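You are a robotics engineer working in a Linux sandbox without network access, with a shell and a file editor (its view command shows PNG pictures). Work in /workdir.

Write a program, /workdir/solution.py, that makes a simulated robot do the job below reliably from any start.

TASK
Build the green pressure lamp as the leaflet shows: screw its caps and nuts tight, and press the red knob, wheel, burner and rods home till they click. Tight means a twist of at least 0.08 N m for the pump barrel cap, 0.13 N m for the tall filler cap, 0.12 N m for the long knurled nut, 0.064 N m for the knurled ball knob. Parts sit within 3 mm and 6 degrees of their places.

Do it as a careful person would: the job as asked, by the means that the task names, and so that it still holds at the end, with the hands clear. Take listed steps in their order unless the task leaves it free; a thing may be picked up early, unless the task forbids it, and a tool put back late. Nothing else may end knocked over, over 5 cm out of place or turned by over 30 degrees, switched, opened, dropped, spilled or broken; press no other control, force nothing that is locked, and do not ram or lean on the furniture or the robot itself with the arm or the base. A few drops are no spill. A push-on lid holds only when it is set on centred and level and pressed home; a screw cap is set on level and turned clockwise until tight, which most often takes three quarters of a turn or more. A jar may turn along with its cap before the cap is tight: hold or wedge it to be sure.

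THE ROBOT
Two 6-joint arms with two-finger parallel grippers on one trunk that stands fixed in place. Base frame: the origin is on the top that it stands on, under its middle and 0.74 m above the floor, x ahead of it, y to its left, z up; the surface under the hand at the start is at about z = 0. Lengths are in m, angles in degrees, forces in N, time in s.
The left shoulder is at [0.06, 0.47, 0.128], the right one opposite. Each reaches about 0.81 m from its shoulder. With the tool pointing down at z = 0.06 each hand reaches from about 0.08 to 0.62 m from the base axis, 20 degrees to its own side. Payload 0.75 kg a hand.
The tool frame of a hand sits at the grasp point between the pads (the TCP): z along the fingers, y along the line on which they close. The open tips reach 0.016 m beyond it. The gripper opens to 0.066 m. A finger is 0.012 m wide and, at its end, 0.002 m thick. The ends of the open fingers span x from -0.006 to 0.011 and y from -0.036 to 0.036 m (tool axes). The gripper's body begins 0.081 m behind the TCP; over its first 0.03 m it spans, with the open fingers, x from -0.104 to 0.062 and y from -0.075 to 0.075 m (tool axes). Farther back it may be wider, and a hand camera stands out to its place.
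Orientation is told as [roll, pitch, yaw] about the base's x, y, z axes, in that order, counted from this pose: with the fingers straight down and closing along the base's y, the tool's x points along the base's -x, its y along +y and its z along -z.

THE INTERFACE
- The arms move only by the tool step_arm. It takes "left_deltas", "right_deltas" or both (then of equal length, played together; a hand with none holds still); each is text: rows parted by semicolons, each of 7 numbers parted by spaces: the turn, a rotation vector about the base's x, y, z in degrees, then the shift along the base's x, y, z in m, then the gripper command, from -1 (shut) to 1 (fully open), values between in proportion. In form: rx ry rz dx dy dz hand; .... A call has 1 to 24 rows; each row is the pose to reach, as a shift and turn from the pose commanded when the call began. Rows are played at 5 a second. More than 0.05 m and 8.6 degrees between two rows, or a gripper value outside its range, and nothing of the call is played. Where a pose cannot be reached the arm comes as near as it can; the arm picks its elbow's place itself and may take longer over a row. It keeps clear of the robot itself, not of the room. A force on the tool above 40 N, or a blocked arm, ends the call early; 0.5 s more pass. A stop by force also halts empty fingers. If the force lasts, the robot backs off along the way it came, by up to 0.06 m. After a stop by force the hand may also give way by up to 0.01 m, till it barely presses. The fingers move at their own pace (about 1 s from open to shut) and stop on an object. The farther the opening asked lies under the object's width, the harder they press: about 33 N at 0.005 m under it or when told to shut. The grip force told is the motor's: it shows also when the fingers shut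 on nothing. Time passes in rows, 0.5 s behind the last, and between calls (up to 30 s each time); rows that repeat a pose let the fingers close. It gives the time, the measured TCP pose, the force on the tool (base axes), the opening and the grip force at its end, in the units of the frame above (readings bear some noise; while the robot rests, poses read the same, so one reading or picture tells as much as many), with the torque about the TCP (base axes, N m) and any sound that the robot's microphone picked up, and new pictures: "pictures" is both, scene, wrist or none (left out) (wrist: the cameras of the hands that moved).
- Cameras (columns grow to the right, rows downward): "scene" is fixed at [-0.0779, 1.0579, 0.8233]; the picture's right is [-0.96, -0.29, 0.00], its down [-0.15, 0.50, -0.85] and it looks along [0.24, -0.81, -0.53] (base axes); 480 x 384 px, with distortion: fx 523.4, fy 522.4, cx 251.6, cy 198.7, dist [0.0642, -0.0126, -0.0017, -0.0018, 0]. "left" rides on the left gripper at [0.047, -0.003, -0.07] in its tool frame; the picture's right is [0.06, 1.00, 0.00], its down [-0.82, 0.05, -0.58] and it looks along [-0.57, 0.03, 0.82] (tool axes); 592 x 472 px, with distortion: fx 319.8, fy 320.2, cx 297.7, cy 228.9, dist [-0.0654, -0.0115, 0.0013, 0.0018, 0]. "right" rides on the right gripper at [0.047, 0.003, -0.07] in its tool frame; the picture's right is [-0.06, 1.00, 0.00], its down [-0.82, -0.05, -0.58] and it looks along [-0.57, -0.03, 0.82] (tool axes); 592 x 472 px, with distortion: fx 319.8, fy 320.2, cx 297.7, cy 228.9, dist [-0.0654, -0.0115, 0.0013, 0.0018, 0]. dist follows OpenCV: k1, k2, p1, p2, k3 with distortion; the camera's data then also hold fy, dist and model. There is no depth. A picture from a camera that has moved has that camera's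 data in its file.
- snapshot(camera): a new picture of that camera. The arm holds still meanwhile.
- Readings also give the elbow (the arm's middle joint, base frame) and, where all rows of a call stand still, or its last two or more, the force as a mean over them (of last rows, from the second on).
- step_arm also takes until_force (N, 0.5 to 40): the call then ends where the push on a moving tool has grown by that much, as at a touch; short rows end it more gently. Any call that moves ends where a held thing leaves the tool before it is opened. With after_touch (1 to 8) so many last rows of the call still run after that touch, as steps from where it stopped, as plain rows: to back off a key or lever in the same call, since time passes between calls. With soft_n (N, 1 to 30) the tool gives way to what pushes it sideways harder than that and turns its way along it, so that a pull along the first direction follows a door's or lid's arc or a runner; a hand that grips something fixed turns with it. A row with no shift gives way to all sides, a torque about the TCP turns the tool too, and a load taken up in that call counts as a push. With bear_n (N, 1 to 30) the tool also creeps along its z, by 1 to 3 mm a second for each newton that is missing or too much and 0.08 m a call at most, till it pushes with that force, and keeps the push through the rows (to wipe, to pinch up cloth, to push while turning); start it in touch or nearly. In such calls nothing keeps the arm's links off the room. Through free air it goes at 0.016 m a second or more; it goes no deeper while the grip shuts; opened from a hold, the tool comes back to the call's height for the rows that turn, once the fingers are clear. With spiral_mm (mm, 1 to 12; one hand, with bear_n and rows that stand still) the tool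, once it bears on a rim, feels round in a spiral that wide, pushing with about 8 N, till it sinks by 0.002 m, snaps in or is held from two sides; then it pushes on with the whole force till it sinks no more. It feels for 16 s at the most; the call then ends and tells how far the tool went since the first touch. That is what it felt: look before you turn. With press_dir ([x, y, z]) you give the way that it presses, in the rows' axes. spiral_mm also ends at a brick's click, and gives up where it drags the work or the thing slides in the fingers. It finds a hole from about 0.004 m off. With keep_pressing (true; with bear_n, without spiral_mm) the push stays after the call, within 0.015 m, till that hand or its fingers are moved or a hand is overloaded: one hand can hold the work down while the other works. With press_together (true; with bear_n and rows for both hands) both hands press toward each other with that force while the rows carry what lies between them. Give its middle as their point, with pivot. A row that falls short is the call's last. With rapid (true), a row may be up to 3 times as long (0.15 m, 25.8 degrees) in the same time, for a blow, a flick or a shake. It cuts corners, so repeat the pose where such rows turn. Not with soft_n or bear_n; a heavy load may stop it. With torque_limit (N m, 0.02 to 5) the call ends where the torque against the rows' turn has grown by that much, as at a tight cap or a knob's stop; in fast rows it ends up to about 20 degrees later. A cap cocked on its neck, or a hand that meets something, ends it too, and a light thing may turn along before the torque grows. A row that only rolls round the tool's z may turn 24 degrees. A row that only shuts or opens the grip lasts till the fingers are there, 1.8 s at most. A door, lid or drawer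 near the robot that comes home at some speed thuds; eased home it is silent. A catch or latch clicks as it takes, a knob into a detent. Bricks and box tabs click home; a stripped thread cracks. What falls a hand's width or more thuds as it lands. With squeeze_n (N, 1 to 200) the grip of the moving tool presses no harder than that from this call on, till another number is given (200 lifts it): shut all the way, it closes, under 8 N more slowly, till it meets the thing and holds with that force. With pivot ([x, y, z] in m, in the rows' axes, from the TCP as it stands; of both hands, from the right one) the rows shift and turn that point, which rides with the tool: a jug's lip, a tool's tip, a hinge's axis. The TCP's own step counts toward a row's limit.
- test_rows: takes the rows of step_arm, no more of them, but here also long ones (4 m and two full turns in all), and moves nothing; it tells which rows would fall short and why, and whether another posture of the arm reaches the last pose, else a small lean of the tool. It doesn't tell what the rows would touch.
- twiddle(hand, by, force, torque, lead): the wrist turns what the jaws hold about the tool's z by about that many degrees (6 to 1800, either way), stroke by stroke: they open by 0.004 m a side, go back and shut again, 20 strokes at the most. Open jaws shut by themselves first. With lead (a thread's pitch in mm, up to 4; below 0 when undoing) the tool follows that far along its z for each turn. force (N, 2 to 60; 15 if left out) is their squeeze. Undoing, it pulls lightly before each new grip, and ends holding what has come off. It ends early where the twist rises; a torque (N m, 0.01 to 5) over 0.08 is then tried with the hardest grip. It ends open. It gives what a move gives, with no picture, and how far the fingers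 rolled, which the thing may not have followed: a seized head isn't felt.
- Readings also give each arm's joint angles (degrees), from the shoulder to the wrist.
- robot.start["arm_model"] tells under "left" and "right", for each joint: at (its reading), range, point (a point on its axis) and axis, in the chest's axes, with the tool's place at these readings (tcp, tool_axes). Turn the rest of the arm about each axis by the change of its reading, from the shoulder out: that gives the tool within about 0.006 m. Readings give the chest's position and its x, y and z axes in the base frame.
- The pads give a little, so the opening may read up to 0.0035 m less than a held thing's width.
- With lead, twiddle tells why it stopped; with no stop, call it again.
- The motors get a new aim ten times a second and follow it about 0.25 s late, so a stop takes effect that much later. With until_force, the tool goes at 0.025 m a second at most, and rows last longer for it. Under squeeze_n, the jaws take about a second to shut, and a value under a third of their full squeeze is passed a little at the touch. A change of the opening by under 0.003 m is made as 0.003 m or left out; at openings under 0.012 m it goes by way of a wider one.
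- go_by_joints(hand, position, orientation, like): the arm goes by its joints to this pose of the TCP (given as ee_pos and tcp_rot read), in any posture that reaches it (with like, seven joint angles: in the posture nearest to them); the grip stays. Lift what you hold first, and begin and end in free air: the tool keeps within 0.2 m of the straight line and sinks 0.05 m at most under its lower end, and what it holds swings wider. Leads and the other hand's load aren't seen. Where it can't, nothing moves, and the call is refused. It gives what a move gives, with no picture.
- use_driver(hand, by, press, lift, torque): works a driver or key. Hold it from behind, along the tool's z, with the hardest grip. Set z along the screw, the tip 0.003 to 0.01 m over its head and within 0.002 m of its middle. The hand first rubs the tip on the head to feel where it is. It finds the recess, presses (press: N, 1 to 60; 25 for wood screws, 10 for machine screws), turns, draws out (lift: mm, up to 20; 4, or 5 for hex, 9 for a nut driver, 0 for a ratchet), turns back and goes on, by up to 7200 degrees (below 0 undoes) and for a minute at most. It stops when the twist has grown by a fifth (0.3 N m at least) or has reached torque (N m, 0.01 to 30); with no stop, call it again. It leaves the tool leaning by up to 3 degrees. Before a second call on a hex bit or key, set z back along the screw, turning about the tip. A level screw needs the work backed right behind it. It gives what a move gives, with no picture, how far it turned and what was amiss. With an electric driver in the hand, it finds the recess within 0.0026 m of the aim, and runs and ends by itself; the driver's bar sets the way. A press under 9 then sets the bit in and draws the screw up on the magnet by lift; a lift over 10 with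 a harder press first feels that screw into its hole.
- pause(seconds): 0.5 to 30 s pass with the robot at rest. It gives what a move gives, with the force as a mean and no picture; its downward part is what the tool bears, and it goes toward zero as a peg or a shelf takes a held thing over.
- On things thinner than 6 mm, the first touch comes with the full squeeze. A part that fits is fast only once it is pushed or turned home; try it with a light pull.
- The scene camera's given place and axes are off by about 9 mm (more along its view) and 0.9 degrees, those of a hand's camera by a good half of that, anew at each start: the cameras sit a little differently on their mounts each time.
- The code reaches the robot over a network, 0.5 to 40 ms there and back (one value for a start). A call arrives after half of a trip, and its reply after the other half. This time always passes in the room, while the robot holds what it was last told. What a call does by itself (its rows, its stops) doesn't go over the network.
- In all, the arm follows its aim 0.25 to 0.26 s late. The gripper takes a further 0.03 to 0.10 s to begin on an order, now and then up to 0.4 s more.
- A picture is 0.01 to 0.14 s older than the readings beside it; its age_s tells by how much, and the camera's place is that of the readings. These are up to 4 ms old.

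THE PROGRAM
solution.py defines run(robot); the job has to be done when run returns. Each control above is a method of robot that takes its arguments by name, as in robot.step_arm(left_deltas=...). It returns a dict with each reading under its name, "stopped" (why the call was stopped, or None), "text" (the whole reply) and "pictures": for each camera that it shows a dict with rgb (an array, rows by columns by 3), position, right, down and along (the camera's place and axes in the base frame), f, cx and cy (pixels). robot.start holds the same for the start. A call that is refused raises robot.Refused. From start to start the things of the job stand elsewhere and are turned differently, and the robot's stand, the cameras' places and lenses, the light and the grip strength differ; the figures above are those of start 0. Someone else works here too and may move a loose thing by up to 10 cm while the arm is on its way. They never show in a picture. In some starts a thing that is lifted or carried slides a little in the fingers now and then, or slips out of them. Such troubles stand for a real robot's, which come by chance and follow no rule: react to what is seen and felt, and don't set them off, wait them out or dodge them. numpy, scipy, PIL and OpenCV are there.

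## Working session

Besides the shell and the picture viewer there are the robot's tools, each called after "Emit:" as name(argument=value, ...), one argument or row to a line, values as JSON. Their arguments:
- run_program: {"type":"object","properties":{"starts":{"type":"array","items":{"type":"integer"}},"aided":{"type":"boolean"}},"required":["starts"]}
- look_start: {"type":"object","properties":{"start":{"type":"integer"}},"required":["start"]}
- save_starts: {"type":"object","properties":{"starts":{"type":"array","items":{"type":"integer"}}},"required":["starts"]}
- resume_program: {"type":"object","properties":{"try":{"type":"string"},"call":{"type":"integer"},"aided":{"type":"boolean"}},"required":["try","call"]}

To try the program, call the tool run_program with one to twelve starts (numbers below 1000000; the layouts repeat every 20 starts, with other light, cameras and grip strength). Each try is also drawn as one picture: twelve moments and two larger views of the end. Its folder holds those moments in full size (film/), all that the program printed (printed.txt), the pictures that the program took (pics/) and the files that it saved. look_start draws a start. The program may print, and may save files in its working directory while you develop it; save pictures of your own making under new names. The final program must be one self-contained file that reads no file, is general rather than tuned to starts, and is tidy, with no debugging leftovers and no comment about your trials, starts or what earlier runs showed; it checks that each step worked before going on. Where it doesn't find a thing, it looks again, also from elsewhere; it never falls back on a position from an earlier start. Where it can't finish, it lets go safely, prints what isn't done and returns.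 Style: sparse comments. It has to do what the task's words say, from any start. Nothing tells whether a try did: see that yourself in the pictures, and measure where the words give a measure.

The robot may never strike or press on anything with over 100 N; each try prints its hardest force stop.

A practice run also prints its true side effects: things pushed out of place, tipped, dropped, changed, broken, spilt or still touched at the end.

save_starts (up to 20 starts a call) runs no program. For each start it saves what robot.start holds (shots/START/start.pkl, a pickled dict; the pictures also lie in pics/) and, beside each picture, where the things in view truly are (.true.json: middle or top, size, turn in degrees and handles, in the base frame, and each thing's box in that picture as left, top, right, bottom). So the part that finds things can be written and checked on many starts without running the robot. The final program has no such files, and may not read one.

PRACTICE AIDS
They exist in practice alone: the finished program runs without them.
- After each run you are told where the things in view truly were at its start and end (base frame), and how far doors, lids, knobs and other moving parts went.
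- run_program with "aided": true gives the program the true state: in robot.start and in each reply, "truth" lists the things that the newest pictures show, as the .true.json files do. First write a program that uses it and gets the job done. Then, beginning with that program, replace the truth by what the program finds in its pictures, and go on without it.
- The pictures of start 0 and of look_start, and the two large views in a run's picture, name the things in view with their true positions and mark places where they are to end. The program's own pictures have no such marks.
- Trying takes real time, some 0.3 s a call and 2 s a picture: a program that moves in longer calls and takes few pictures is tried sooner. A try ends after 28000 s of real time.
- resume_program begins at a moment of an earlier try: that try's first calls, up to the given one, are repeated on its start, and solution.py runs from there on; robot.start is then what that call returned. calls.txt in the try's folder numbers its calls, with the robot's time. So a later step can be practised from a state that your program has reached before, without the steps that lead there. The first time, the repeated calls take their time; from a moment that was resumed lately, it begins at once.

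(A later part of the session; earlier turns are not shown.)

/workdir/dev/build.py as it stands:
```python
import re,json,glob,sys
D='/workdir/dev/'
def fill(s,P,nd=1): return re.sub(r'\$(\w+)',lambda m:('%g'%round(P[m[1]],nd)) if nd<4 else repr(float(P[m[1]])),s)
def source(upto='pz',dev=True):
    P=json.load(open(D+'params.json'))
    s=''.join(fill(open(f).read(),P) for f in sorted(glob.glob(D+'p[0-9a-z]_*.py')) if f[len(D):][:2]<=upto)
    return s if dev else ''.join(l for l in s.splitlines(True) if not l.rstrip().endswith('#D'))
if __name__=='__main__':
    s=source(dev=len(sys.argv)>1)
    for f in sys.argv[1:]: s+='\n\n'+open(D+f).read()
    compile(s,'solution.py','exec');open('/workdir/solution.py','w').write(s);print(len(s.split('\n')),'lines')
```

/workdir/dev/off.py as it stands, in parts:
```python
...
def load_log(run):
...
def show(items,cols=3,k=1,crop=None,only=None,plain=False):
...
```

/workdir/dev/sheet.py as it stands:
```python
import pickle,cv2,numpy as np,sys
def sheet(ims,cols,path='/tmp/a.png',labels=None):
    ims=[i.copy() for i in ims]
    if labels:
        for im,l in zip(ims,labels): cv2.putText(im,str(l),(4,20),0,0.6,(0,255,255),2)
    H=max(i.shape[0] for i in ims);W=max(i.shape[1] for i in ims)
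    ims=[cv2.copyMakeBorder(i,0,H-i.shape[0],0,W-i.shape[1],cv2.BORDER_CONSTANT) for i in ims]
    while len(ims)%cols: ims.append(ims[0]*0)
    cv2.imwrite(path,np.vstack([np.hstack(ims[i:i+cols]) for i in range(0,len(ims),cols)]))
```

View /tmp/a.png

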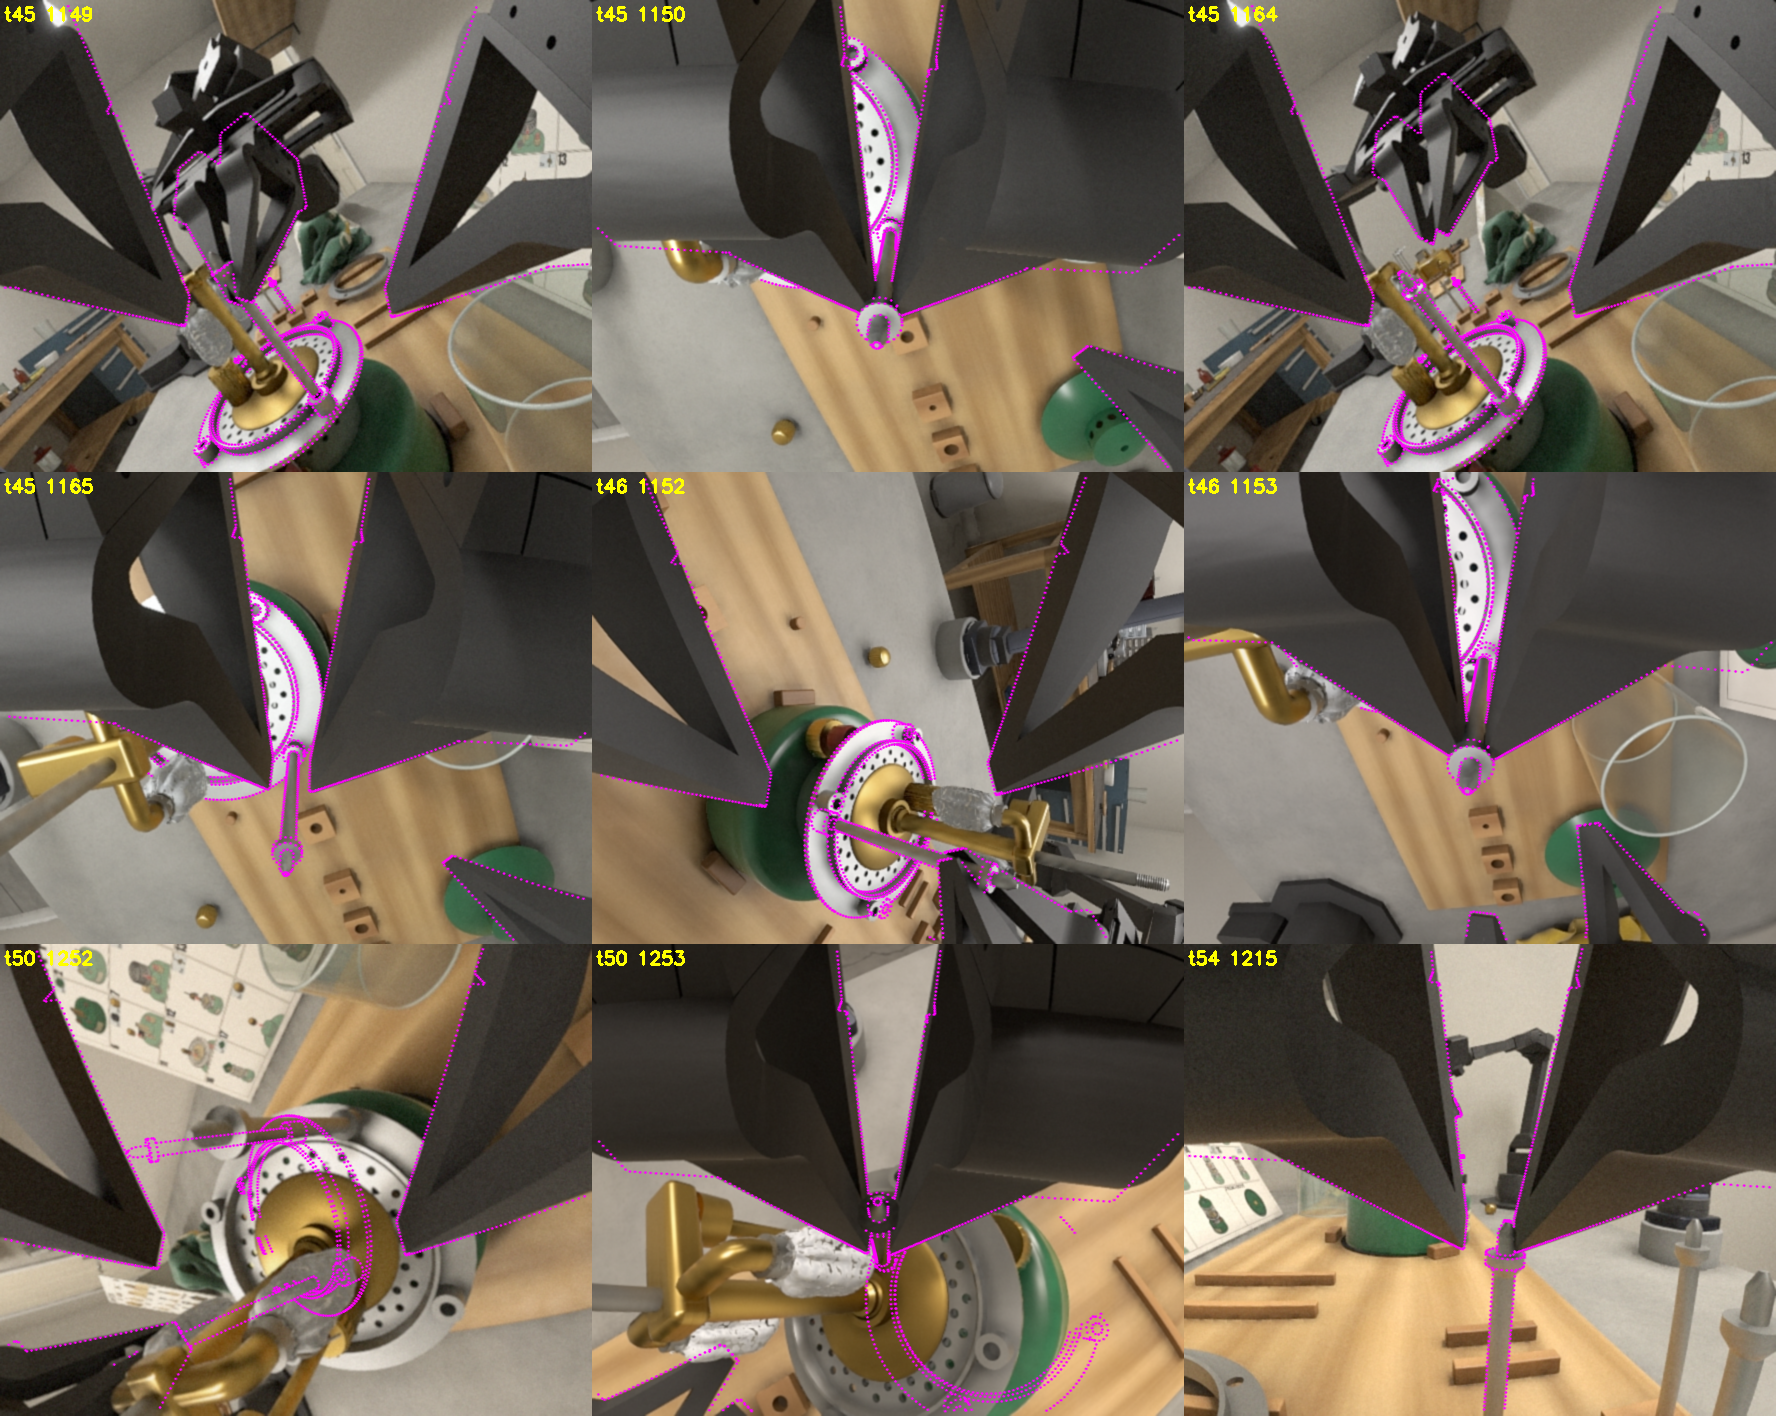

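```bash
cd /workdir/dev && for s in 40 41 42 43 44 45 46 49 50 53 54; do grep -A1 -E "plan rod [12]" /workdir/runs/015_start$s/out.txt | grep -v "^--" | sed -E 's/\|[^)]*\)//; s/^[0-9]+\/[0-9]+ +//' | paste - - | cut -c1-190 | sed "s/^/$s /" | head -4; done
```

```text
40 plan rod 1 left to tank (42.0 -42.0 114.0 cost 5.6 = 2.6 + 3.0 lean -60 turn 285>75 [-47.  34.  63. -60.  63. -99.] total 5.6	watch 55 best 1.97 own 0.33 far 0.16
40 plan rod 2 left to tank (-42.0 42.0 114.0 cost 1.9 = 0.6 + 1.3 lean 20 turn 240>285 [-63.  15.  76.  -7.  68.  18.] total 6.3	watch 56 best 2.42 own 0.27 far 0.26
40 plan rod 2 right to tank (-42.0 -42.0 114.0 cost 3.6 = 2.2 + 1.4 lean 30 turn 0>75 [ 62.  -1. 100.   2.  52.  -5.] total 3.6	watch 52 best 2.60 own 0.19 far 0.35
41 plan rod 1 left to tank (-42.0 42.0 114.0 cost 1.9 = 0.5 + 1.4 lean 20 turn 255>285 [-57.  21.  68.  -7.  73.  29.] total 6.2	watch 55 best 2.31 own 0.27 far 0.20
41 plan rod 1 right to tank (42.0 -42.0 114.0 cost 3.1 = 1.9 + 1.2 lean 30 turn 15>75 [ 46.  10.  86.  12.  56. -22.] total 3.1	watch 51 best 2.36 own 0.30 far 0.20
41 plan rod 2 left to tank (-42.0 42.0 114.0 cost 1.9 = 0.5 + 1.4 lean 20 turn 255>285 [-57.  21.  68.  -7.  73.  29.] total 6.1	watch 56 best 2.43 own 0.26 far 0.26
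41 plan rod 2 right to tank (-42.0 -42.0 114.0 cost 3.1 = 1.9 + 1.2 lean 30 turn 15>105 [ 49.   7.  90.  25.  63. -51.] total 3.1	watch 57 best 2.76 own 0.07 far 0.26
42 plan rod 1 left to tank (-42.0 42.0 114.0 cost 1.9 = 0.5 + 1.4 lean 20 turn 255>285 [-58.  20.  69.  -6.  74.  22.] total 6.0	watch 54 best 2.37 own 0.18 far 0.26
42 plan rod 1 right to tank (42.0 -42.0 114.0 cost 3.1 = 2.0 + 1.2 lean 30 turn 15>75 [ 46.  12.  83.  13.  57. -27.] total 3.1	watch 54 best 2.22 own 0.29 far 0.20
42 plan rod 2 left to tank (-42.0 42.0 114.0 cost 2.2 = 0.5 + 1.7 lean -20 turn 60>75 [ -54.   25.   61.  -15.   84. -125.] total 6.4	watch 59 best 2.39 own 0.12 far 0.20
42 plan rod 2 right to tank (-42.0 -42.0 114.0 cost 3.1 = 1.9 + 1.2 lean 30 turn 30>105 [ 49.   8.  88.  24.  64. -55.] total 3.1	watch 52 best 2.72 own 0.32 far 0.26
43 plan rod 1 left to tank (-42.0 42.0 114.0 cost 1.7 = 0.5 + 1.2 lean 20 turn 255>300 [-59.  14.  78. -13.  69.  28.] total 6.5	watch 60 best 2.35 own 0.19 far 0.26
43 plan rod 1 right to tank (42.0 -42.0 114.0 cost 3.8 = 2.6 + 1.2 lean 30 turn 0>105 [ 47.   4.  94.  22.  59. -43.] total 3.8	watch 54 best 2.53 own 0.42 far 0.20
43 plan rod 2 left to tank (-42.0 -42.0 114.0 cost 2.9 = 0.8 + 2.1 lean 30 turn 240>330 [-72.  19.  73.   7.  59. -20.] total 2.9	watch 54 best 2.03 own 0.37 far 0.16
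43 plan rod 2 right to tank (-42.0 -42.0 114.0 cost 2.8 = 1.4 + 1.4 lean 20 turn 45>105 [ 61.   6.  88.  10.  68. -24.] total 2.8	watch 52 best 2.47 own 0.32 far 0.16
44 plan rod 1 left to tank (-42.0 42.0 114.0 cost 2.4 = 0.8 + 1.6 lean 30 turn 255>285 [-57.  22.  68. -17.  63.  30.] total 5.6	watch 54 best 2.17 own 0.28 far 0.26
44 plan rod 1 right to tank (42.0 -42.0 114.0 cost 2.4 = 1.3 + 1.1 lean 20 turn 0>120 [ 36.  17.  72.  24.  84. -78.] total 2.4	watch 50 best 2.42 own 0.38 far 0.20
44 plan rod 2 left to tank (-42.0 42.0 114.0 cost 4.3 = 1.2 + 3.1 lean -40 turn 30>60 [-48.  35.  51. -42.  86. -99.] total 7.6	watch 64 best 2.09 own 0.24 far 0.20
44 plan rod 2 right to tank (-42.0 -42.0 114.0 cost 2.2 = 1.3 + 0.9 lean 20 turn 0>105 [ 46.   3.  92.  21.  71. -55.] total 2.2	watch 52 best 2.74 own 0.33 far 0.26
45 plan rod 1 left to tank (42.0 -42.0 114.0 cost 5.6 = 1.9 + 3.7 lean -50 turn 285>75 [ -51.   39.   50.  -43.   73. -107.] total 5.6	watch 59 best 1.92 own 0.16 far 0.16
46 plan rod 1 left to tank (42.0 -42.0 114.0 cost 6.1 = 2.6 + 3.6 lean -60 turn 285>75 [ -44.   40.   54.  -59.   63. -100.] total 6.1	watch 55 best 2.00 own 0.33 far 0.16
49 plan rod 1 left to tank (42.0 42.0 114.0 cost 2.5 = 0.8 + 1.7 lean -30 turn 60>105 [ -50.   25.   64.  -23.   69. -133.] total 6.5	watch 55 best 2.33 own 0.15 far 0.16
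49 plan rod 1 right to tank (42.0 -42.0 114.0 cost 3.1 = 1.6 + 1.5 lean -40 turn 255>285 [ 43.   3. 100.  32.  53. 123.] total 3.1	watch 64 best 2.50 own 0.09 far 0.26
49 plan rod 2 left to tank (-42.0 -42.0 114.0 cost 3.2 = 0.8 + 2.4 lean 30 turn 255>330 [-74.  21.  69.  12.  62. -27.] total 3.2	watch 56 best 2.05 own 0.24 far 0.16
50 plan rod 1 left to tank (42.0 -42.0 114.0 cost 5.3 = 1.6 + 3.7 lean 50 turn 255>255 [-49.  38.  50. -45.  73.  68.] total 5.3	watch 52 best 1.99 own 0.42 far 0.16
50 plan rod 2 left to tank (-42.0 -42.0 114.0 cost 6.5 = 0.5 + 5.9 lean -20 turn 30>150 [-74.  35.  44.  13.  87. 142.] total 6.5	watch 53 best 2.10 own 0.33 far 0.16
50 plan rod 2 left to tank (-42.0 42.0 114.0 cost 1.7 = 0.0 + 1.7 lean -170 turn 0>45 [ -60.   22.   65.  -10.   85. -129.] total 6.9	watch 51 best 2.57 own 0.26 far 0.26
53 plan rod 1 left to tank (-42.0 42.0 114.0 cost 2.0 = 0.5 + 1.5 lean 20 turn 240>330 [-61.  21.  68.   8.  73. -12.] total 6.7	watch 51 best 2.25 own 0.37 far 0.20
53 plan rod 1 right to tank (42.0 -42.0 114.0 cost 3.7 = 2.5 + 1.2 lean -30 turn 135>285 [ 44.  12.  84.  17.  62. 133.] total 3.7	watch 53 best 2.79 own 0.31 far 0.20
53 plan rod 2 left to tank (-42.0 42.0 114.0 cost 2.9 = 0.8 + 2.1 lean -30 turn 60>75 [ -48.   29.   58.  -25.   88. -103.] total 8.1	watch 62 best 2.76 own 0.19 far 0.20
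53 plan rod 2 right to tank (-42.0 -42.0 114.0 cost 3.8 = 2.5 + 1.3 lean -30 turn 210>300 [ 52.   9.  87.  20.  64. 126.] total 3.8	watch 58 best 3.09 own 0.10 far 0.26
54 plan rod 1 left to tank (-42.0 42.0 114.0 cost 2.4 = 0.8 + 1.6 lean 30 turn 255>285 [-60.  22.  69. -12.  60.  26.] total 5.8	watch 58 best 2.27 own 0.28 far 0.20
54 plan rod 1 right to tank (42.0 -42.0 114.0 cost 2.5 = 1.4 + 1.0 lean 20 turn 0>105 [ 40.  15.  77.  16.  78. -60.] total 2.5	watch 51 best 2.60 own 0.38 far 0.20
54 plan rod 2 left to tank (-42.0 -42.0 114.0 cost 4.8 = 1.6 + 3.2 lean 50 turn 255>315 [-73.  26.  71.  26.  36. -34.] total 4.8	watch 52 best 1.91 own 0.33 far 0.16
54 plan rod 2 left to tank (-42.0 42.0 114.0 cost 2.5 = 0.8 + 1.7 lean 30 turn 240>300 [-63.  20.  71.  -2.  57.   5.] total 6.0	watch 58 best 2.16 own 0.23 far 0.20
```

```bash
cd /workdir/dev && R=015 /tmp/seg 40 "globe" | grep -v -E "creep|  fit" | cut -c1-200; R=015 /tmp/seg 40 "ring" | grep -v -E "creep|  fit" | cut -c1-200;  R=015 /tmp/seg 40 "hood" | grep -v -E "creep|  fit" | cut -c1-200 | head -30
```

```text
1458/1426   plan globe right to tank (0.0 0.0 112.6|0.0 0.0 0.0) cost 4.1 = 1.4 + 2.8 lean 40 turn 90>30 [ 67.   3.  95. -34.  56.  59.] total 4.1
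1458/1426   watch 58 best 0.98 own 0.11 far 0.17
1471/1442    at grasp (1.4 0.3 1.7|-0.3 -0.4 -0.0)
1472/1443    gripped opening 4.0 [-2.8 -2.   3.7]
1475/1445    observe globe True (116.7 -175.3 45.6|-0.2 1.6 2.4) local (62.8 48.4 72.6|103.5 -103.7 -38.3)
1475/1445   plan globe right to tank (0.0 0.0 112.6|0.0 0.0 0.0) cost 2.3 = 0.0 + 2.3 lean -170 turn 0>345 [ 51.   6.  93.  15.  43. -22.] total 2.3
1475/1445   watch 72 best 0.97 own 0.05 far 0.17
1479/1453    observe globe True (-0.5 -3.2 296.8|-0.0 -0.1 -22.0) local (63.3 47.9 73.2|103.7 -104.2 -38.0)
1484/1456    observe globe True (1.5 -3.5 290.6|-0.4 -0.2 -22.1) local (63.1 47.8 73.3|103.7 -104.3 -37.8)
1489/1459    observe globe True (0.7 -4.0 286.9|-0.7 0.0 -21.4) local (63.3 47.6 73.2|103.5 -104.1 -38.2)
1492/1462    gate 0 (-0.6 -2.6 283.4|-0.1 0.5 -21.5) off [ 0.12 -0.02  1.01]
1494/1464    down (-1.6 -2.7 279.7|-0.2 0.5 -21.1) short 0.3 [6.7 7.4 7. ]
1505/1473    observe globe True (-1.0 -3.9 236.6|0.3 0.8 -20.7) local (63.1 47.6 73.3|103.6 -104.1 -38.1)
1512/1477    observe globe True (-0.4 -3.6 231.2|0.3 0.5 -20.2) local (63.2 47.5 73.2|103.6 -104.2 -38.2)
1516/1481    gate 1 (-1.0 -2.6 229.0|0.6 0.4 -19.7) off [-0.35  0.77  1.76]
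1519/1484    down (-0.2 -4.2 224.4|0.2 0.4 -19.7) short 0.2 [ 3.3  5.3 -0.1]
1534/1500    observe globe True (-0.1 -4.7 136.5|-0.3 0.4 -19.9) local (62.8 47.3 73.0|103.6 -104.2 -38.3)
1541/1505    observe globe True (-0.5 -3.4 134.2|0.5 0.2 -19.4) local (62.8 47.2 73.1|103.6 -104.3 -38.3)
1545/1509    gate 2 (-1.7 -1.7 134.1|1.0 0.4 -19.3) off [-0.68  1.69  3.36]
1553/1516    down (-0.5 -2.9 126.7|2.3 -0.8 -20.1) short 2.0 [ 8.7  5.8 11.7]
1558/1520    observe globe True (-1.0 -4.9 125.2|-0.2 0.1 -20.2) local (0.2 -1.5 113.1|-0.2 -0.1 -13.0)
1558/1520 RESULT globe True 94s (0.2 -1.2 113.1|-0.2 -0.1 -13.0) []
1558/1520 CHECKPOINT globe
1558/1520   plan ring left to tank (0.0 0.0 209.0|0.0 0.0 0.0) cost 5.1 = 1.2 + 3.9 lean -40 turn 240>150 [-66.  11.  83.  23.  51. 139.] total 5.1
1558/1520   watch 68 best 0.88 own 0.14 far 0.17
1571/1536    at grasp (-1.5 0.6 1.4|-0.3 0.1 -0.4)
1572/1536    gripped opening 1.9 [0.  0.1 6.2]
1575/1538    observe ring True (109.6 327.0 56.1|-0.0 0.2 -1.8) local (-4.8 52.1 16.3|130.9 78.2 47.8)
1578/1545    observe ring True (-1.6 -3.2 300.0|0.1 0.1 -97.0) local (-5.1 52.2 16.7|130.9 78.3 48.2)
1583/1548    observe ring True (-0.5 -2.4 291.7|-0.4 0.6 -97.4) local (-5.1 52.2 16.6|130.8 78.4 48.2)
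1588/1551    observe ring True (-0.7 -2.8 287.1|-0.1 -0.1 -96.8) local (-5.1 52.2 16.6|130.8 78.4 48.3)
1592/1554    gate 0 (-1.1 -3.0 283.7|0.3 -0.2 -97.2) off [-0.36 -0.11  1.27]
1594/1556    down (-0.5 -2.9 277.8|0.2 -0.0 -96.8) short -1.7 [ 3.8 -9.   3.6]
1606/1566    observe ring True (0.7 -4.5 232.1|0.0 -0.4 -96.7) local (-5.2 52.2 16.5|130.7 78.4 48.5)
1611/1569    observe ring True (-1.4 -4.5 228.1|0.2 -0.1 -97.2) local (-5.2 52.1 16.5|130.7 78.4 48.5)
1615/1572    gate 1 (-2.6 -4.1 224.2|0.0 -0.1 -96.7) off [-1.73  0.11  0.17]
1625/1580    down (-0.3 -3.9 217.9|-0.7 -3.5 -97.4) short -3.3 [ 2.8 -1.2  8.6]
1630/1583    observe ring True (-1.6 -5.1 210.3|-0.1 0.1 -96.5) local (-0.6 -1.5 198.1|0.1 -0.0 -89.3)
1630/1583 RESULT ring True 63s (-0.6 -1.2 198.1|0.1 -0.0 -89.3) []
1630/1583 CHECKPOINT ring
1630/1583   plan hood right to tank (0.0 0.0 205.5|0.0 0.0 0.0) cost 2.5 = 0.7 + 1.8 lean 30 turn 90>75 [59.  9. 76.  4. 67. -8.] total 2.5
1630/1583   watch 50 best 1.09 own 0.13 far 0.18
1644/1602    at grasp (1.0 -0.2 1.5|0.0 -0.4 0.0)
1645/1603    gripped opening 54.4 [-2.8 -0.1  4.6]
1648/1605    observe hood True (161.9 -339.7 45.2|-0.0 -0.2 0.5) local (24.3 -0.3 46.1|110.2 -110.2 -30.2)
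1651/1612    observe hood True (-0.6 -2.5 298.1|-0.8 0.3 -22.1) local (25.0 -0.2 47.6|109.8 -109.8 -30.7)
1656/1614    observe hood True (-0.3 -2.4 291.8|-0.0 0.2 -21.7) local (25.0 -0.2 47.6|109.8 -109.8 -30.7)
1661/1617    observe hood True (-1.0 -3.1 287.7|0.1 0.5 -21.8) local (25.0 -0.1 47.6|109.7 -109.8 -30.7)
1662/1618    gate 0 (-0.8 -3.3 284.7|-0.1 0.6 -21.8) off [0.1  0.06 2.29]
1665/1621    down (-0.7 -4.3 279.4|-0.3 0.4 -21.5) short 0.0 [6.1 9.5 6.3]
1675/1628    observe hood True (-0.9 -3.4 245.8|-0.0 0.4 -21.0) local (25.1 -0.1 47.4|109.8 -109.8 -30.7)
1683/1633    observe hood True (-1.6 -3.4 239.2|0.1 0.6 -20.6) local (25.1 -0.1 47.4|109.7 -109.8 -30.7)
1687/1637    gate 1 (-0.8 -2.5 237.2|0.4 0.5 -20.2) off [0.3  0.4  0.75]
1689/1640    down (-1.7 -2.5 231.2|1.5 0.1 -19.8) short 13.6 [ 4.6  8.5 10.4]
1693/1642    observe hood True (-0.0 -0.2 238.6|4.9 -1.4 -19.9) local (22.3 -0.6 48.8|112.5 -112.2 -28.1)
1697/1645    gate 1 (-1.2 -2.9 237.9|-0.1 0.6 -19.9) off [-0.04  0.39  1.48]
1699/1648    down (-0.7 -3.0 229.5|0.2 0.1 -19.8) short 11.8 [ 2.1  2.4 14.4]
1703/1650    observe hood True (1.4 2.8 239.9|7.9 -2.0 -20.2) local (16.3 -1.2 50.8|118.3 -117.2 -21.6)
1707/1653    gate 1 (-1.4 -3.6 237.2|0.4 0.2 -20.3) off [-0.56 -0.69  0.83]
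1709/1656    down (0.1 -3.7 229.6|-0.3 0.0 -20.4) short 11.9 [ 2.2  4.9 20.2]
1713/1658    observe hood True (2.3 3.0 239.5|8.0 -1.7 -20.3) local (9.6 -1.6 52.0|123.5 -122.3 -13.2)
1717/1662    gate 1 (0.0 -2.3 236.3|1.0 -0.5 -20.4) off [ 0.19  0.36 -0.12]
1721/1668    down (-2.0 -5.2 219.1|-2.1 0.7 -20.6) short 1.5 [ 3.1  4.4 24.6]
1723/1670 TROUBLE the right arm cannot reach that far 
1728/1677   inspect hood [0.22] [380.] [-0.05] (-1.3 -2.8 221.0|-1.8 1.2 -19.9)
1730/1681   inspect hood [0.24] [744.] [-0.03] (-1.7 -2.4 225.7|1.2 0.7 -20.0)
1730/1681 TROUBLE the hood is not where it was 
1738/1694   find 
1744/1704   find 
1752/1724   find hood -0.38 (49.7 5.3 273.0|-179.3 0.0 -0.3) hood -0.40 (-1.9 -5.2 220.2|-1.2 -0.0 -20.0) hood -0.43 (-2.5 -4.6 214.9|-0.1 7.1 -6.2)
```

```bash
cd /workdir/dev && cat > /tmp/v.py <<'E'
from off import *
show([('015_start40',[1557,1558,1629,1630,1692,1728])],cols=4,k=1,only=['globe','ring','plate','hood'],plain=True)
E
OMP_NUM_THREADS=1 PYTHONPATH=$PYTHONPATH:. python /tmp/v.py; python - <<'E'
from off import *
d,calls,fits=load_log('015_start40')
last=None
for n in calls:
    t=calls[n][2].get('truth') or []
    for x in t:
        if n>1540 and n<1735 and ('globe' in x['name'] or 'top ring' in x['name']) and calls[n][0]=='snapshot' and calls[n][1]['camera']=='left': print(n,x['name'],x['centre'],x.get('size'),x.get('yaw'),x.get('tilt'))
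E
```

```text
1557 clean glass globe [0.309, -0.034, 0.175] [0.098, 0.098, 0.1] -109.0 0
1557 frame top ring [0.42, 0.3, 0.027] [0.134, 0.134, 0.01] -90.0 0
1561 clean glass globe [0.309, -0.034, 0.175] [0.098, 0.098, 0.1] -109.0 0
1561 frame top ring [0.42, 0.3, 0.027] [0.134, 0.134, 0.01] -90.0 0
1563 clean glass globe [0.309, -0.034, 0.175] [0.098, 0.098, 0.1] -109.0 0
1563 frame top ring [0.42, 0.3, 0.027] [0.134, 0.134, 0.01] -90.0 0
1575 clean glass globe [0.309, -0.034, 0.175] [0.098, 0.098, 0.1] -109.0 0
1575 frame top ring [0.42, 0.297, 0.061] [0.134, 0.134, 0.01] -92.0 0
1578 clean glass globe [0.309, -0.034, 0.175] [0.098, 0.098, 0.1] -109.0 0
1578 frame top ring [0.308, -0.033, 0.305] [0.134, 0.134, 0.01] 173.0 0
1583 clean glass globe [0.309, -0.034, 0.175] [0.098, 0.098, 0.1] -109.0 0
1583 frame top ring [0.309, -0.032, 0.296] [0.134, 0.134, 0.01] 173.0 1
1588 clean glass globe [0.309, -0.034, 0.175] [0.098, 0.098, 0.1] -109.0 0
1588 frame top ring [0.309, -0.032, 0.292] [0.134, 0.134, 0.01] 173.0 0
1606 clean glass globe [0.309, -0.034, 0.175] [0.098, 0.098, 0.1] -109.0 0
1606 frame top ring [0.31, -0.034, 0.237] [0.134, 0.134, 0.01] 173.0 1
1611 clean glass globe [0.309, -0.034, 0.175] [0.098, 0.098, 0.1] -109.0 0
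1611 frame top ring [0.308, -0.034, 0.233] [0.134, 0.134, 0.01] 173.0 0
1630 clean glass globe [0.309, -0.032, 0.18] [0.098, 0.098, 0.1] -108.0 6
1630 frame top ring [0.308, -0.034, 0.215] [0.134, 0.134, 0.01] 174.0 0
1647 clean glass globe [0.309, -0.032, 0.18] [0.098, 0.098, 0.1] -108.0 6
1647 frame top ring [0.308, -0.034, 0.215] [0.134, 0.134, 0.01] 174.0 0
1650 clean glass globe [0.309, -0.032, 0.18] [0.098, 0.098, 0.1] -108.0 6
1650 frame top ring [0.308, -0.034, 0.215] [0.134, 0.134, 0.01] 174.0 0
1655 clean glass globe [0.309, -0.032, 0.18] [0.098, 0.098, 0.1] -108.0 6
1655 frame top ring [0.308, -0.034, 0.215] [0.134, 0.134, 0.01] 174.0 0
1660 clean glass globe [0.309, -0.032, 0.18] [0.098, 0.098, 0.1] -108.0 6
1660 frame top ring [0.308, -0.034, 0.215] [0.134, 0.134, 0.01] 174.0 0
1674 clean glass globe [0.309, -0.032, 0.18] [0.098, 0.098, 0.1] -108.0 6
1674 frame top ring [0.308, -0.034, 0.215] [0.134, 0.134, 0.01] 174.0 0
1682 clean glass globe [0.309, -0.032, 0.18] [0.098, 0.098, 0.1] -108.0 6
1682 frame top ring [0.308, -0.034, 0.215] [0.134, 0.134, 0.01] 174.0 0
1692 clean glass globe [0.309, -0.032, 0.18] [0.098, 0.098, 0.1] -108.0 6
1692 frame top ring [0.308, -0.034, 0.215] [0.134, 0.134, 0.01] 174.0 0
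1702 clean glass globe [0.31, -0.032, 0.18] [0.098, 0.098, 0.1] -108.0 6
1702 frame top ring [0.308, -0.035, 0.215] [0.134, 0.134, 0.01] 174.0 0
1712 clean glass globe [0.31, -0.032, 0.18] [0.098, 0.098, 0.1] -108.0 6
1712 frame top ring [0.308, -0.035, 0.215] [0.134, 0.134, 0.01] 174.0 0
1730 clean glass globe [0.31, -0.032, 0.18] [0.098, 0.098, 0.1] -106.0 6
1730 frame top ring [0.308, -0.035, 0.215] [0.134, 0.134, 0.01] 174.0 0
```

View /tmp/a.png

```text
The path /tmp/a.png does not exist. Please provide a valid path.
```

```bash
cd /workdir/dev && R=015 /tmp/seg 43 "globe" | grep -v -E "creep|  fit|stops so far: ., the hardest at .. N$" | cut -c1-200 | head -40; R=015 /tmp/seg 44 "ring" | grep -v -E "creep|  fit" | cut -c1-200 | head -40
```

```text
1574/1642   plan globe right to tank (0.0 0.0 112.6|0.0 0.0 0.0) cost 4.1 = 1.6 + 2.5 lean 40 turn 75>90 [ 50.   4.  94.  17.  44. -25.] total 4.1
1574/1642   watch 58 best 1.03 own 0.24 far 0.17
1587/1659    at grasp (1.2 -0.9 1.3|-1.5 1.4 0.2)
1588/1660    gripped opening 2.6 [-1.8 -0.8  1.7]
1591/1662    observe globe True (148.1 -53.1 43.9|-0.0 2.3 3.5) local (61.6 48.1 75.9|89.2 -114.7 -31.6)
1594/1667    observe globe True (3.6 -6.0 297.2|-0.5 -0.8 -9.7) local (61.3 47.6 76.8|89.5 -114.9 -32.0)
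1599/1671    observe globe True (-0.2 -5.3 295.8|0.3 -0.8 -11.1) local (61.7 46.3 77.0|89.6 -115.2 -32.8)
1604/1674    observe globe True (-1.4 -2.4 285.9|0.0 0.3 -11.2) local (61.3 46.8 77.3|89.7 -115.1 -32.5)
1608/1678    gate 0 (-1.9 -2.9 283.4|-0.2 0.4 -10.9) off [ 1.5  -0.18  0.81]
1611/1680    down (-3.1 -3.0 281.2|-0.3 0.7 -11.0) short 1.6 [13.5 -8.6 20.9]
1615/1682    observe globe True (-0.9 -4.4 289.1|0.7 2.2 -10.8) local (59.6 50.2 75.7|89.4 -115.0 -29.4)
1619/1686    gate 0 (-1.4 -4.2 287.7|-0.6 0.2 -11.0) off [ 1.91 -1.83  5.1 ]
1625/1691    down (-3.0 -2.6 285.5|-1.2 0.2 -11.3) short 5.9 [ 9.4 -8.1 17.9]
1629/1692    observe globe True (-1.3 -4.2 289.5|-0.9 0.5 -11.4) local (59.3 51.0 75.5|89.1 -114.7 -28.7)
1633/1697    gate 0 (-1.5 -4.1 286.8|0.0 -0.4 -11.6) off [ 1.79 -1.61  4.24]
1643/1704    down (-3.5 -4.2 280.0|0.9 0.1 -11.9) short 0.5 [  3.9 -10.4   8.3]
1646/1711 TROUBLE the globe has slipped out 
1652/1724    >> step_arm stopped in row 21 (right hand): the force on the tool passed its limit at 40 N (the readings are from after the stop); the commanded pose is now the measured one heard: pop|st
1657/1730   find 
1658/1733    >> step_arm stopped in row 7 (right hand): the force on the tool passed its limit at 44 N (the readings are from after the stop); the commanded pose is now the measured one heard: pop|sto
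1664/1746    >> step_arm stopped in row 7 (right hand): the force on the tool passed its limit at 41 N (the readings are from after the stop); the commanded pose is now the measured one stops so far: 
1666/1748   find 
1675/1768   find 
1681/1780   find 
1687/1792   find globe -0.09 (60.4 199.3 62.8|69.5 69.2 -69.4) globe -0.10 (29.5 199.1 62.6|-70.0 69.6 69.2) globe -0.13 (47.5 199.3 59.2|69.0 69.0 -69.4)
1690/1816    >> step_arm stopped in row 13 (right hand): the force on the tool passed its limit at 44 N (the readings are from after the stop); the commanded pose is now the measured one stops so far:
1695/1824   find globe -0.18 (267.1 -144.8 52.9|-90.3 52.9 90.2) globe -0.19 (298.6 -137.7 51.9|93.5 51.0 -92.0) globe -0.19 (226.0 -225.6 50.4|-71.6 71.3 68.1)
1701/1866   find globe -0.45 (16.0 -17.6 246.5|-0.1 -1.4 -13.8) globe -0.45 (-3.7 -2.6 124.9|-0.0 0.2 -24.1)
1707/1893   find globe -0.10 (279.2 173.3 47.1|72.0 66.2 -73.3) globe -0.12 (274.8 82.3 43.2|-67.0 66.8 70.9) globe -0.12 (269.1 133.4 50.5|-67.5 74.2 63.8)
1713/1930   find globe -0.17 (-128.4 -279.8 48.4|126.1 0.5 -128.0) globe -0.21 (-128.5 -260.3 46.7|126.3 0.3 -127.9) globe -0.21 (-128.3 -284.8 48.0|125.9 0.8 -127.9)
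1719/1972   find globe -0.19 (-130.4 172.0 51.0|-128.3 0.0 126.3) globe -0.20 (-130.3 144.2 47.8|128.4 0.1 -126.1) globe -0.21 (-130.4 130.7 51.7|-128.3 0.0 126.3)
1725/2016   find globe -0.17 (64.6 -412.4 57.4|-66.5 66.8 70.7) globe -0.22 (80.7 -399.5 45.7|82.3 53.4 -89.5) globe -0.23 (74.3 -410.1 59.1|-65.9 69.9 67.4)
1731/2056   find globe -0.24 (69.4 -408.3 57.6|-70.4 70.5 68.4) globe -0.25 (122.5 -408.8 58.5|-69.8 70.7 68.1) globe -0.27 (123.1 -309.9 57.8|68.9 67.9 -70.6)
1737/2097   find globe -0.13 (30.4 411.4 55.2|67.5 67.5 -70.4) globe -0.14 (78.7 411.3 55.2|67.4 67.5 -70.4) globe -0.14 (61.7 411.4 57.2|67.5 67.5 -70.4)
1743/2136   find globe -0.16 (64.6 411.5 57.5|67.5 67.6 -70.3) globe -0.17 (48.0 411.5 55.9|67.5 67.7 -70.2) globe -0.18 (85.5 413.4 57.7|65.4 65.6 -71.5)
1749/2176   find globe -0.18 (-235.7 -429.8 45.9|-124.0 1.9 128.7) globe -0.18 (-229.5 -440.7 57.1|124.9 12.7 -117.6) globe -0.19 (-237.1 -375.7 49.8|128.3 1.6 -124.8)
1755/2213   find globe -0.03 (-134.0 361.2 51.8|-133.5 0.1 120.7) globe -0.03 (-134.1 297.0 52.5|-133.5 0.0 120.7) globe -0.03 (-134.1 312.6 52.8|133.4 0.0 -120.8)
1755/2213 TROUBLE the globe is nowhere to be seen 
1763/2257   find 
1769/2272   find 
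1578/1591   plan ring left to board (-50.0 170.0 12.0|0.0 0.0 0.0) cost 1.2 = 0.6 + 0.6 lean -10 turn 255>75 [ -48.   29.   86.  -13.   59. -116.] total 7.1
1578/1591   watch 25 best 1.37 own 0.24 far 0.36
1592/1613    at grasp (-0.7 -0.4 2.0|0.1 0.4 0.0)
1593/1614    gripped opening 2.3 [ 0.  -0.1  4. ]
1596/1616    observe ring True (110.9 328.1 59.2|-0.1 0.4 -0.4) local (1.5 52.2 18.4|137.6 104.9 12.9)
1600/1624    observe ring True (-51.5 170.1 32.6|-0.1 -0.2 -179.9) local (1.5 52.3 18.4|137.6 104.8 13.0)
1605/1627    observe ring True (-61.7 175.4 21.2|-1.6 4.3 -179.8) local (1.4 52.3 18.5|137.8 104.9 12.8)
1610/1630    observe ring True (-50.3 170.8 21.8|0.8 -0.2 179.9) local (1.3 52.3 18.4|137.8 104.9 12.7)
1613/1634    gate 0 (-49.8 170.1 19.6|1.0 -0.4 179.9) off [0.22 0.11 1.59]
1623/1642    down (-50.1 169.9 7.3|1.6 -2.3 179.4) short -4.7 [-5.1  5.9  8.1]
1628/1645    observe ring True (-47.7 169.4 6.5|1.6 -3.4 179.1) local (-47.7 169.4 6.5|1.6 -3.4 179.1)
1628/1645   plan ring left to board (-50.0 170.0 12.0|0.0 0.0 0.0) cost 3.7 = 2.4 + 1.3 lean -40 turn 30>75 [-36.  27. 100. -57.  49. -74.] total 10.2
1628/1645   watch 24 best 1.41 own 0.13 far 0.36
1641/1669    at grasp (-1.0 -0.0 0.8|-0.6 0.4 0.2)
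1642/1670    gripped opening 2.1 [-0.9 -0.5  5. ]
1645/1672    observe ring True (-45.2 167.2 42.4|0.0 -2.2 179.5) local (-3.8 52.0 17.7|-35.9 135.8 -13.7)
1649/1684    observe ring True (-50.0 165.7 35.2|-0.4 -0.2 45.2) local (-3.9 52.0 17.5|-35.7 136.0 -13.3)
1654/1688    observe ring True (-50.7 170.8 25.1|0.2 0.4 45.3) local (-3.8 52.1 17.6|-35.6 135.9 -13.3)
1659/1692    observe ring True (-51.5 174.7 19.2|1.3 -0.7 46.4) local (-4.0 52.1 17.4|-35.6 136.0 -13.2)
1662/1696    gate 0 (-50.0 170.0 20.4|-0.5 -0.6 46.9) off [0.02 0.02 2.36]
1667/1700    down (-49.8 169.4 6.2|-0.3 0.0 47.4) short -5.8 [-6.2  3.7  2. ]
1672/1703    observe ring True (-46.3 164.1 5.8|1.6 -0.7 47.2) local (-46.3 164.1 5.8|1.6 -0.7 47.2)
1672/1703 TROUBLE no grasp serves for the ring 
1674/1709   inspect ring [0.] [0.] [0.03] (-46.3 164.1 5.8|1.6 -0.7 47.2)
1674/1709   inspect ring [0.] [0.] [0.03] (-46.3 164.1 5.8|1.6 -0.7 47.2)
1674/1709   inspect ring [0.] [0.] [0.03] (-46.3 164.1 5.8|1.6 -0.7 47.2)
1674/1709   inspect ring [0.] [0.] [0.03] (-46.3 164.1 5.8|1.6 -0.7 47.2)
1674/1709   inspect ring [0.] [0.] [0.03] (-46.3 164.1 5.8|1.6 -0.7 47.2)
1674/1709   inspect ring [0.] [0.] [0.03] (-46.3 164.1 5.8|1.6 -0.7 47.2)
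1677/1721   inspect ring [0.44] [348.] [0.17] (-45.4 165.0 6.9|0.1 2.0 47.2)
1679/1727   inspect ring [0.43] [505.] [0.16] (-44.9 165.6 4.8|1.7 -0.7 47.2)
1679/1727 TROUBLE no grasp serves for the ring 
1681/1733   inspect ring [0.] [0.] [0.03] (-44.9 165.6 4.8|1.7 -0.7 47.2)
1681/1733   inspect ring [0.] [0.] [0.03] (-44.9 165.6 4.8|1.7 -0.7 47.2)
1681/1733   inspect ring [0.] [0.] [0.03] (-44.9 165.6 4.8|1.7 -0.7 47.2)
1681/1733   inspect ring [0.] [0.] [0.03] (-44.9 165.6 4.8|1.7 -0.7 47.2)
1681/1733   inspect ring [0.] [0.] [0.03] (-44.9 165.6 4.8|1.7 -0.7 47.2)
1681/1733   inspect ring [0.] [0.] [0.03] (-44.9 165.6 4.8|1.7 -0.7 47.2)
1683/1737   inspect ring [0.6] [309.] [0.33] (-45.0 165.1 4.7|1.5 -0.6 47.2)
1685/1741   inspect ring [0.43] [508.] [0.16] (-44.9 165.4 5.1|1.7 -0.9 47.2)
```

```bash
cd /workdir/dev && cat > /tmp/tr.py <<'E'
import sys
sys.path.insert(0,'/workdir/dev')
from off import *
run,a,b,*keys=sys.argv[1:]
d,calls,fits=load_log(run)
last={}
for n in range(int(a),int(b)+1):
    for x in calls[n][2].get('truth') or []:
        if any(k in x['name'] for k in keys) and calls[n][0]=='snapshot':
            s=(x['centre'],x.get('yaw'),x.get('tilt'))
            if last.get(x['name'])!=s: print(n,x['name'],*s)
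            last[x['name']]=s
E
python /tmp/tr.py 015_start43 1574 1660 globe; python /tmp/tr.py 015_start44 1578 1690 globe "top ring"
```

```text
1574 clean glass globe [0.461, -0.076, 0.062] 14.0 0
1590 clean glass globe [0.46, -0.082, 0.093] 19.0 2
1591 clean glass globe [0.46, -0.082, 0.094] 19.0 2
1593 clean glass globe [0.313, -0.035, 0.346] 6.0 1
1598 clean glass globe [0.31, -0.035, 0.343] 5.0 1
1599 clean glass globe [0.309, -0.035, 0.343] 5.0 1
1603 clean glass globe [0.309, -0.032, 0.335] 4.0 1
1614 clean glass globe [0.312, -0.034, 0.337] 4.0 2
1628 clean glass globe [0.31, -0.033, 0.337] 3.0 1
1651 clean glass globe [0.244, -0.063, 0.235] -15.0 34
1654 clean glass globe [0.31, -0.117, 0.204] 85.0 38
1657 clean glass globe [0.27, -0.108, 0.201] 52.0 39
1660 clean glass globe [0.261, -0.092, 0.207] 26.0 46
1578 clean glass globe [0.353, -0.082, 0.175] -23.0 0
1578 frame top ring [0.47, 0.25, 0.027] -90.0 0
1595 frame top ring [0.471, 0.248, 0.064] -90.0 0
1599 frame top ring [0.308, 0.091, 0.037] 90.0 0
1604 frame top ring [0.309, 0.091, 0.031] 90.0 1
1605 frame top ring [0.309, 0.091, 0.03] 90.0 1
1609 frame top ring [0.32, 0.087, 0.032] 90.0 2
1627 frame top ring [0.323, 0.085, 0.017] 89.0 0
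1644 frame top ring [0.323, 0.084, 0.051] 89.0 0
1648 frame top ring [0.321, 0.088, 0.044] -44.0 2
1653 frame top ring [0.321, 0.094, 0.034] -44.0 1
1658 frame top ring [0.32, 0.092, 0.031] -43.0 1
1659 frame top ring [0.321, 0.092, 0.031] -43.0 1
1671 frame top ring [0.323, 0.087, 0.017] -42.0 0
```

```bash
cd /workdir/dev && cat > /tmp/v.py <<'E'
from off import *
show([('015_start43',[1603,1604,1614,1615,1628,1651])],cols=3,k=1)
E
OMP_NUM_THREADS=1 PYTHONPATH=$PYTHONPATH:. python /tmp/v.py;  R=015 /tmp/seg 43 "globe" | awk -F/ '$1>=1604 && $1<=1648' | grep -v "fit" | cut -c1-170 | grep -v ">> step_arm None stops" | head -50
```

```text
1604/1674    observe globe True (-1.4 -2.4 285.9|0.0 0.3 -11.2) local (61.3 46.8 77.3|89.7 -115.1 -32.5)
1604/1674      creep [-2.04 -0.23 -1.29 -0.02 -0.11 -0.  ] [0.17 0.   0.12 0.   0.21 0.  ] [ 1.  1.  1.  1. -1.  1.] [10.8 -5.8 20.2]
1605/1675      creep [-0.29  1.3  -0.    0.3  -0.77  0.38] [ 0.19  0.    0.04  0.   -0.3  -0.48] [1. 1. 1. 1. 1. 1.] [ 6.6 -8.5 11.9]
1606/1676      creep [-1.13  1.32 -0.    0.37 -0.37 -0.17] [ 0.2   0.    0.    0.   -0.13  0.  ] [ 1.  1.  1.  1. -1. -1.] [ 8.7 -9.4 14.4]
1607/1677      creep [-1.67  1.08 -0.    0.37  0.07 -0.79] [0.14 0.   0.07 0.   0.   0.61] [ 1.  1.  1.  1. -1. -1.] [ 9.5 -7.7 16.1]
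1608/1678    gate 0 (-1.9 -2.9 283.4|-0.2 0.4 -10.9) off [ 1.5  -0.18  0.81]
1608/1678      creep [-1.5   0.18 -2.5   0.2  -0.22 -0.  ] [ 0.15  0.    0.38  0.   -0.06  0.  ] [ 1.  1.  1.  1. -1.  1.] [  9.7 -11.2  14.8]
1609/1679      creep [-1.49 -0.32 -2.5   0.01 -0.41  0.34] [ 0.17  0.    0.33  0.    0.   -0.44] [ 1.  1.  1.  1. -1.  1.] [  7.5 -14.1  13. ]
1610/1679      creep [-0.79  0.61 -2.18  0.23 -0.52  0.28] [ 0.17  0.    0.36  0.   -0.26 -0.38] [ 1.  1.  1.  1. -1. -1.] [  5.6 -15.4   7.6]
1611/1680    down (-3.1 -3.0 281.2|-0.3 0.7 -11.0) short 1.6 [13.5 -8.6 20.9]
1615/1682    observe globe True (-0.9 -4.4 289.1|0.7 2.2 -10.8) local (59.6 50.2 75.7|89.4 -115.0 -29.4)
1615/1682      creep [-2.4   2.04 -4.52 -0.83 -1.88  0.  ] [ 1.39  0.26 -0.03 -1.88  0.    0.14] [ 0.  1. -1. -1.  1.  1.] [-5.2 -9.7 -8.5]
1616/1683      creep [-4.89  1.49 -3.55 -0.07 -0.31  0.07] [ 0.78  0.24  0.   -0.49  0.43  0.29] [ 1.  1. -1. -1.  1.  1.] [ 3.1 -4.8  6.9]
1617/1684      creep [-4.71  1.4  -3.34  0.2   0.03  0.27] [0.53 0.26 0.   0.   0.42 0.  ] [ 1.  1. -1. -1.  1.  1.] [  1.4 -10.3   2.7]
1618/1685      creep [-2.88  2.06 -3.07  0.51 -0.11  0.37] [0.41 0.3  0.   0.   0.11 0.  ] [ 1.  1. -1. -1.  1.  1.] [  0.6 -12.4   0. ]
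1619/1686    gate 0 (-1.4 -4.2 287.7|-0.6 0.2 -11.0) off [ 1.91 -1.83  5.1 ]
1619/1686      creep [-1.91  1.83 -2.5   0.61 -0.06 -0.  ] [0.28 0.26 0.   0.   0.04 0.18] [ 1.  1. -1. -1.  1.  1.] [  4.5 -10.3   6.5]
1620/1687      creep [-1.66  1.35 -2.5   0.86  0.37  0.06] [0.2  0.25 0.   0.   0.12 0.33] [ 1.  1. -1. -1.  1.  1.] [  0.7 -14.1   2.1]
1621/1688      creep [-1.54  1.27 -2.5   0.86  0.36  0.05] [0.19 0.25 0.   0.   0.12 0.32] [ 1.  1. -1. -1.  1.  1.] [  4.3 -11.2   8. ]
1622/1688      creep [-0.7   1.3  -2.5   1.08 -0.15  0.37] [0.16 0.27 0.   0.   0.   0.  ] [ 1.  1. -1. -1.  1.  1.] [  2.  -14.8   3.4]
1623/1689      creep [-0.34  0.68 -2.5   1.12 -0.19  0.32] [0.08 0.24 0.   0.   0.05 0.  ] [ 1.  1. -1. -1.  1.  1.] [  4.2 -14.6   6.2]
1624/1690      creep [-0.15  0.53 -2.5   1.18 -0.17  0.27] [0.05 0.24 0.   0.   0.05 0.  ] [ 1.  1. -1. -1.  1.  1.] [  3.2 -14.9   7.6]
1625/1691    down (-3.0 -2.6 285.5|-1.2 0.2 -11.3) short 5.9 [ 9.4 -8.1 17.9]
1629/1692    observe globe True (-1.3 -4.2 289.5|-0.9 0.5 -11.4) local (59.3 51.0 75.5|89.1 -114.7 -28.7)
1629/1692      creep [-1.96  1.31 -4.86  0.85 -0.39 -0.  ] [ 0.27 -0.42  1.56  0.   -1.03  0.  ] [ 0. -1.  1.  0. -1.  0.] [6.7 6.1 9.3]
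1630/1694      creep [-1.71  1.99 -4.08  0.67 -0.21  0.15] [ 0.3  -0.2   1.1   0.   -0.84  0.  ] [ 1. -1.  1.  0. -1.  0.] [ 8.1  4.3 10.2]
1631/1695      creep [-1.66  1.8  -3.23  0.28  0.05  0.19] [ 0.28  0.    0.61  0.   -0.46  0.  ] [ 1. -1.  1.  0. -1.  0.] [ 9.4  4.5 11.7]
1632/1696      creep [-2.04  1.44 -2.6   0.18  0.63  0.22] [ 0.    0.    0.54  0.51 -0.3   0.  ] [ 1. -1.  1.  0. -1.  0.] [ 8.3  1.3 10.9]
1633/1697    gate 0 (-1.5 -4.1 286.8|0.0 -0.4 -11.6) off [ 1.79 -1.61  4.24]
1633/1697      creep [-1.75  1.17 -2.5   0.07  0.64  0.  ] [ 0.    0.    0.51  0.43 -0.27  0.  ] [ 1. -1.  1.  1. -1.  0.] [ 9.4  1.1 14. ]
1634/1698      creep [-1.06  0.84 -2.5  -0.25  0.47 -0.02] [ 0.    0.    0.49  0.28 -0.28  0.  ] [ 1. -1.  1.  1. -1.  0.] [ 8.3  0.1 13.2]
1635/1698      creep [-0.92  0.44 -2.5  -0.43  0.44 -0.15] [ 0.    0.    0.46  0.2  -0.2   0.  ] [ 1. -1.  1.  1. -1.  0.] [10.   0.9 16.1]
1636/1699      creep [-0.48  0.47 -2.5  -0.52  0.33 -0.07] [ 0.08  0.    0.45  0.   -0.26  0.  ] [ 1. -1.  1.  1. -1.  0.] [ 9.7 -0.3 17.1]
1637/1700      creep [-0.19  0.49 -2.5  -0.54  0.27 -0.06] [ 0.05  0.    0.46  0.   -0.31  0.  ] [ 1. -1.  1.  1. -1.  0.] [10.5 -0.1 17.1]
1638/1701      creep [-0.22  0.69 -2.5  -0.73  0.33  0.  ] [ 0.07  0.    0.48  0.   -0.35  0.  ] [ 1. -1.  1.  1. -1.  0.] [10.8 -1.1 17.9]
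1639/1702      creep [-0.37  0.35 -2.5  -0.83  0.37  0.05] [ 0.06  0.    0.45  0.   -0.26  0.  ] [ 1. -1.  1.  1. -1.  0.] [ 6.8 -6.4 10.7]
1640/1702      creep [-0.05  0.47 -2.5  -0.81  0.21  0.18] [ 0.04  0.    0.47  0.   -0.33  0.  ] [ 1. -1.  1.  1. -1.  0.] [10.  -2.4 17.5]
1641/1703      creep [-0.14  0.19 -2.08 -0.91  0.27  0.19] [ 0.03  0.    0.38  0.   -0.22  0.  ] [ 1. -1.  1.  1. -1.  0.] [10.4 -2.4 19.9]
1642/1704      creep [-0.5   0.15 -1.29 -1.06  0.36  0.27] [ 0.06  0.    0.23  0.   -0.09  0.  ] [ 1. -1.  1.  1. -1.  0.] [10.  -3.7 18.9]
1643/1704    down (-3.5 -4.2 280.0|0.9 0.1 -11.9) short 0.5 [  3.9 -10.4   8.3]
1643/1704      creep [ -0.48   1.17 -10.    -0.85   0.19   0.  ] [ 0.13  0.    1.77  0.   -1.12  0.  ] [ 1. -1.  1.  1. -1.  0.] [  3.9 -10.4   8.3]
1644/1706      creep [ -1.36   0.55 -41.15  -1.08   0.26   0.  ] [ 0.27  0.    6.94  0.   -3.86 -0.71] [ 1. -1.  1.  1. -1.  0.] [ 8.8 -6.1 19.6]
1645/1709      creep [-12.78  13.31 -11.31   0.95   0.31   1.21] [ 1.67  0.    2.44  0.85 -2.59  0.  ] [ 1. -1.  1.  1. -1. -1.] [ 13.4 -12.9  23. ]
1646/1711 TROUBLE the globe has slipped out 
```

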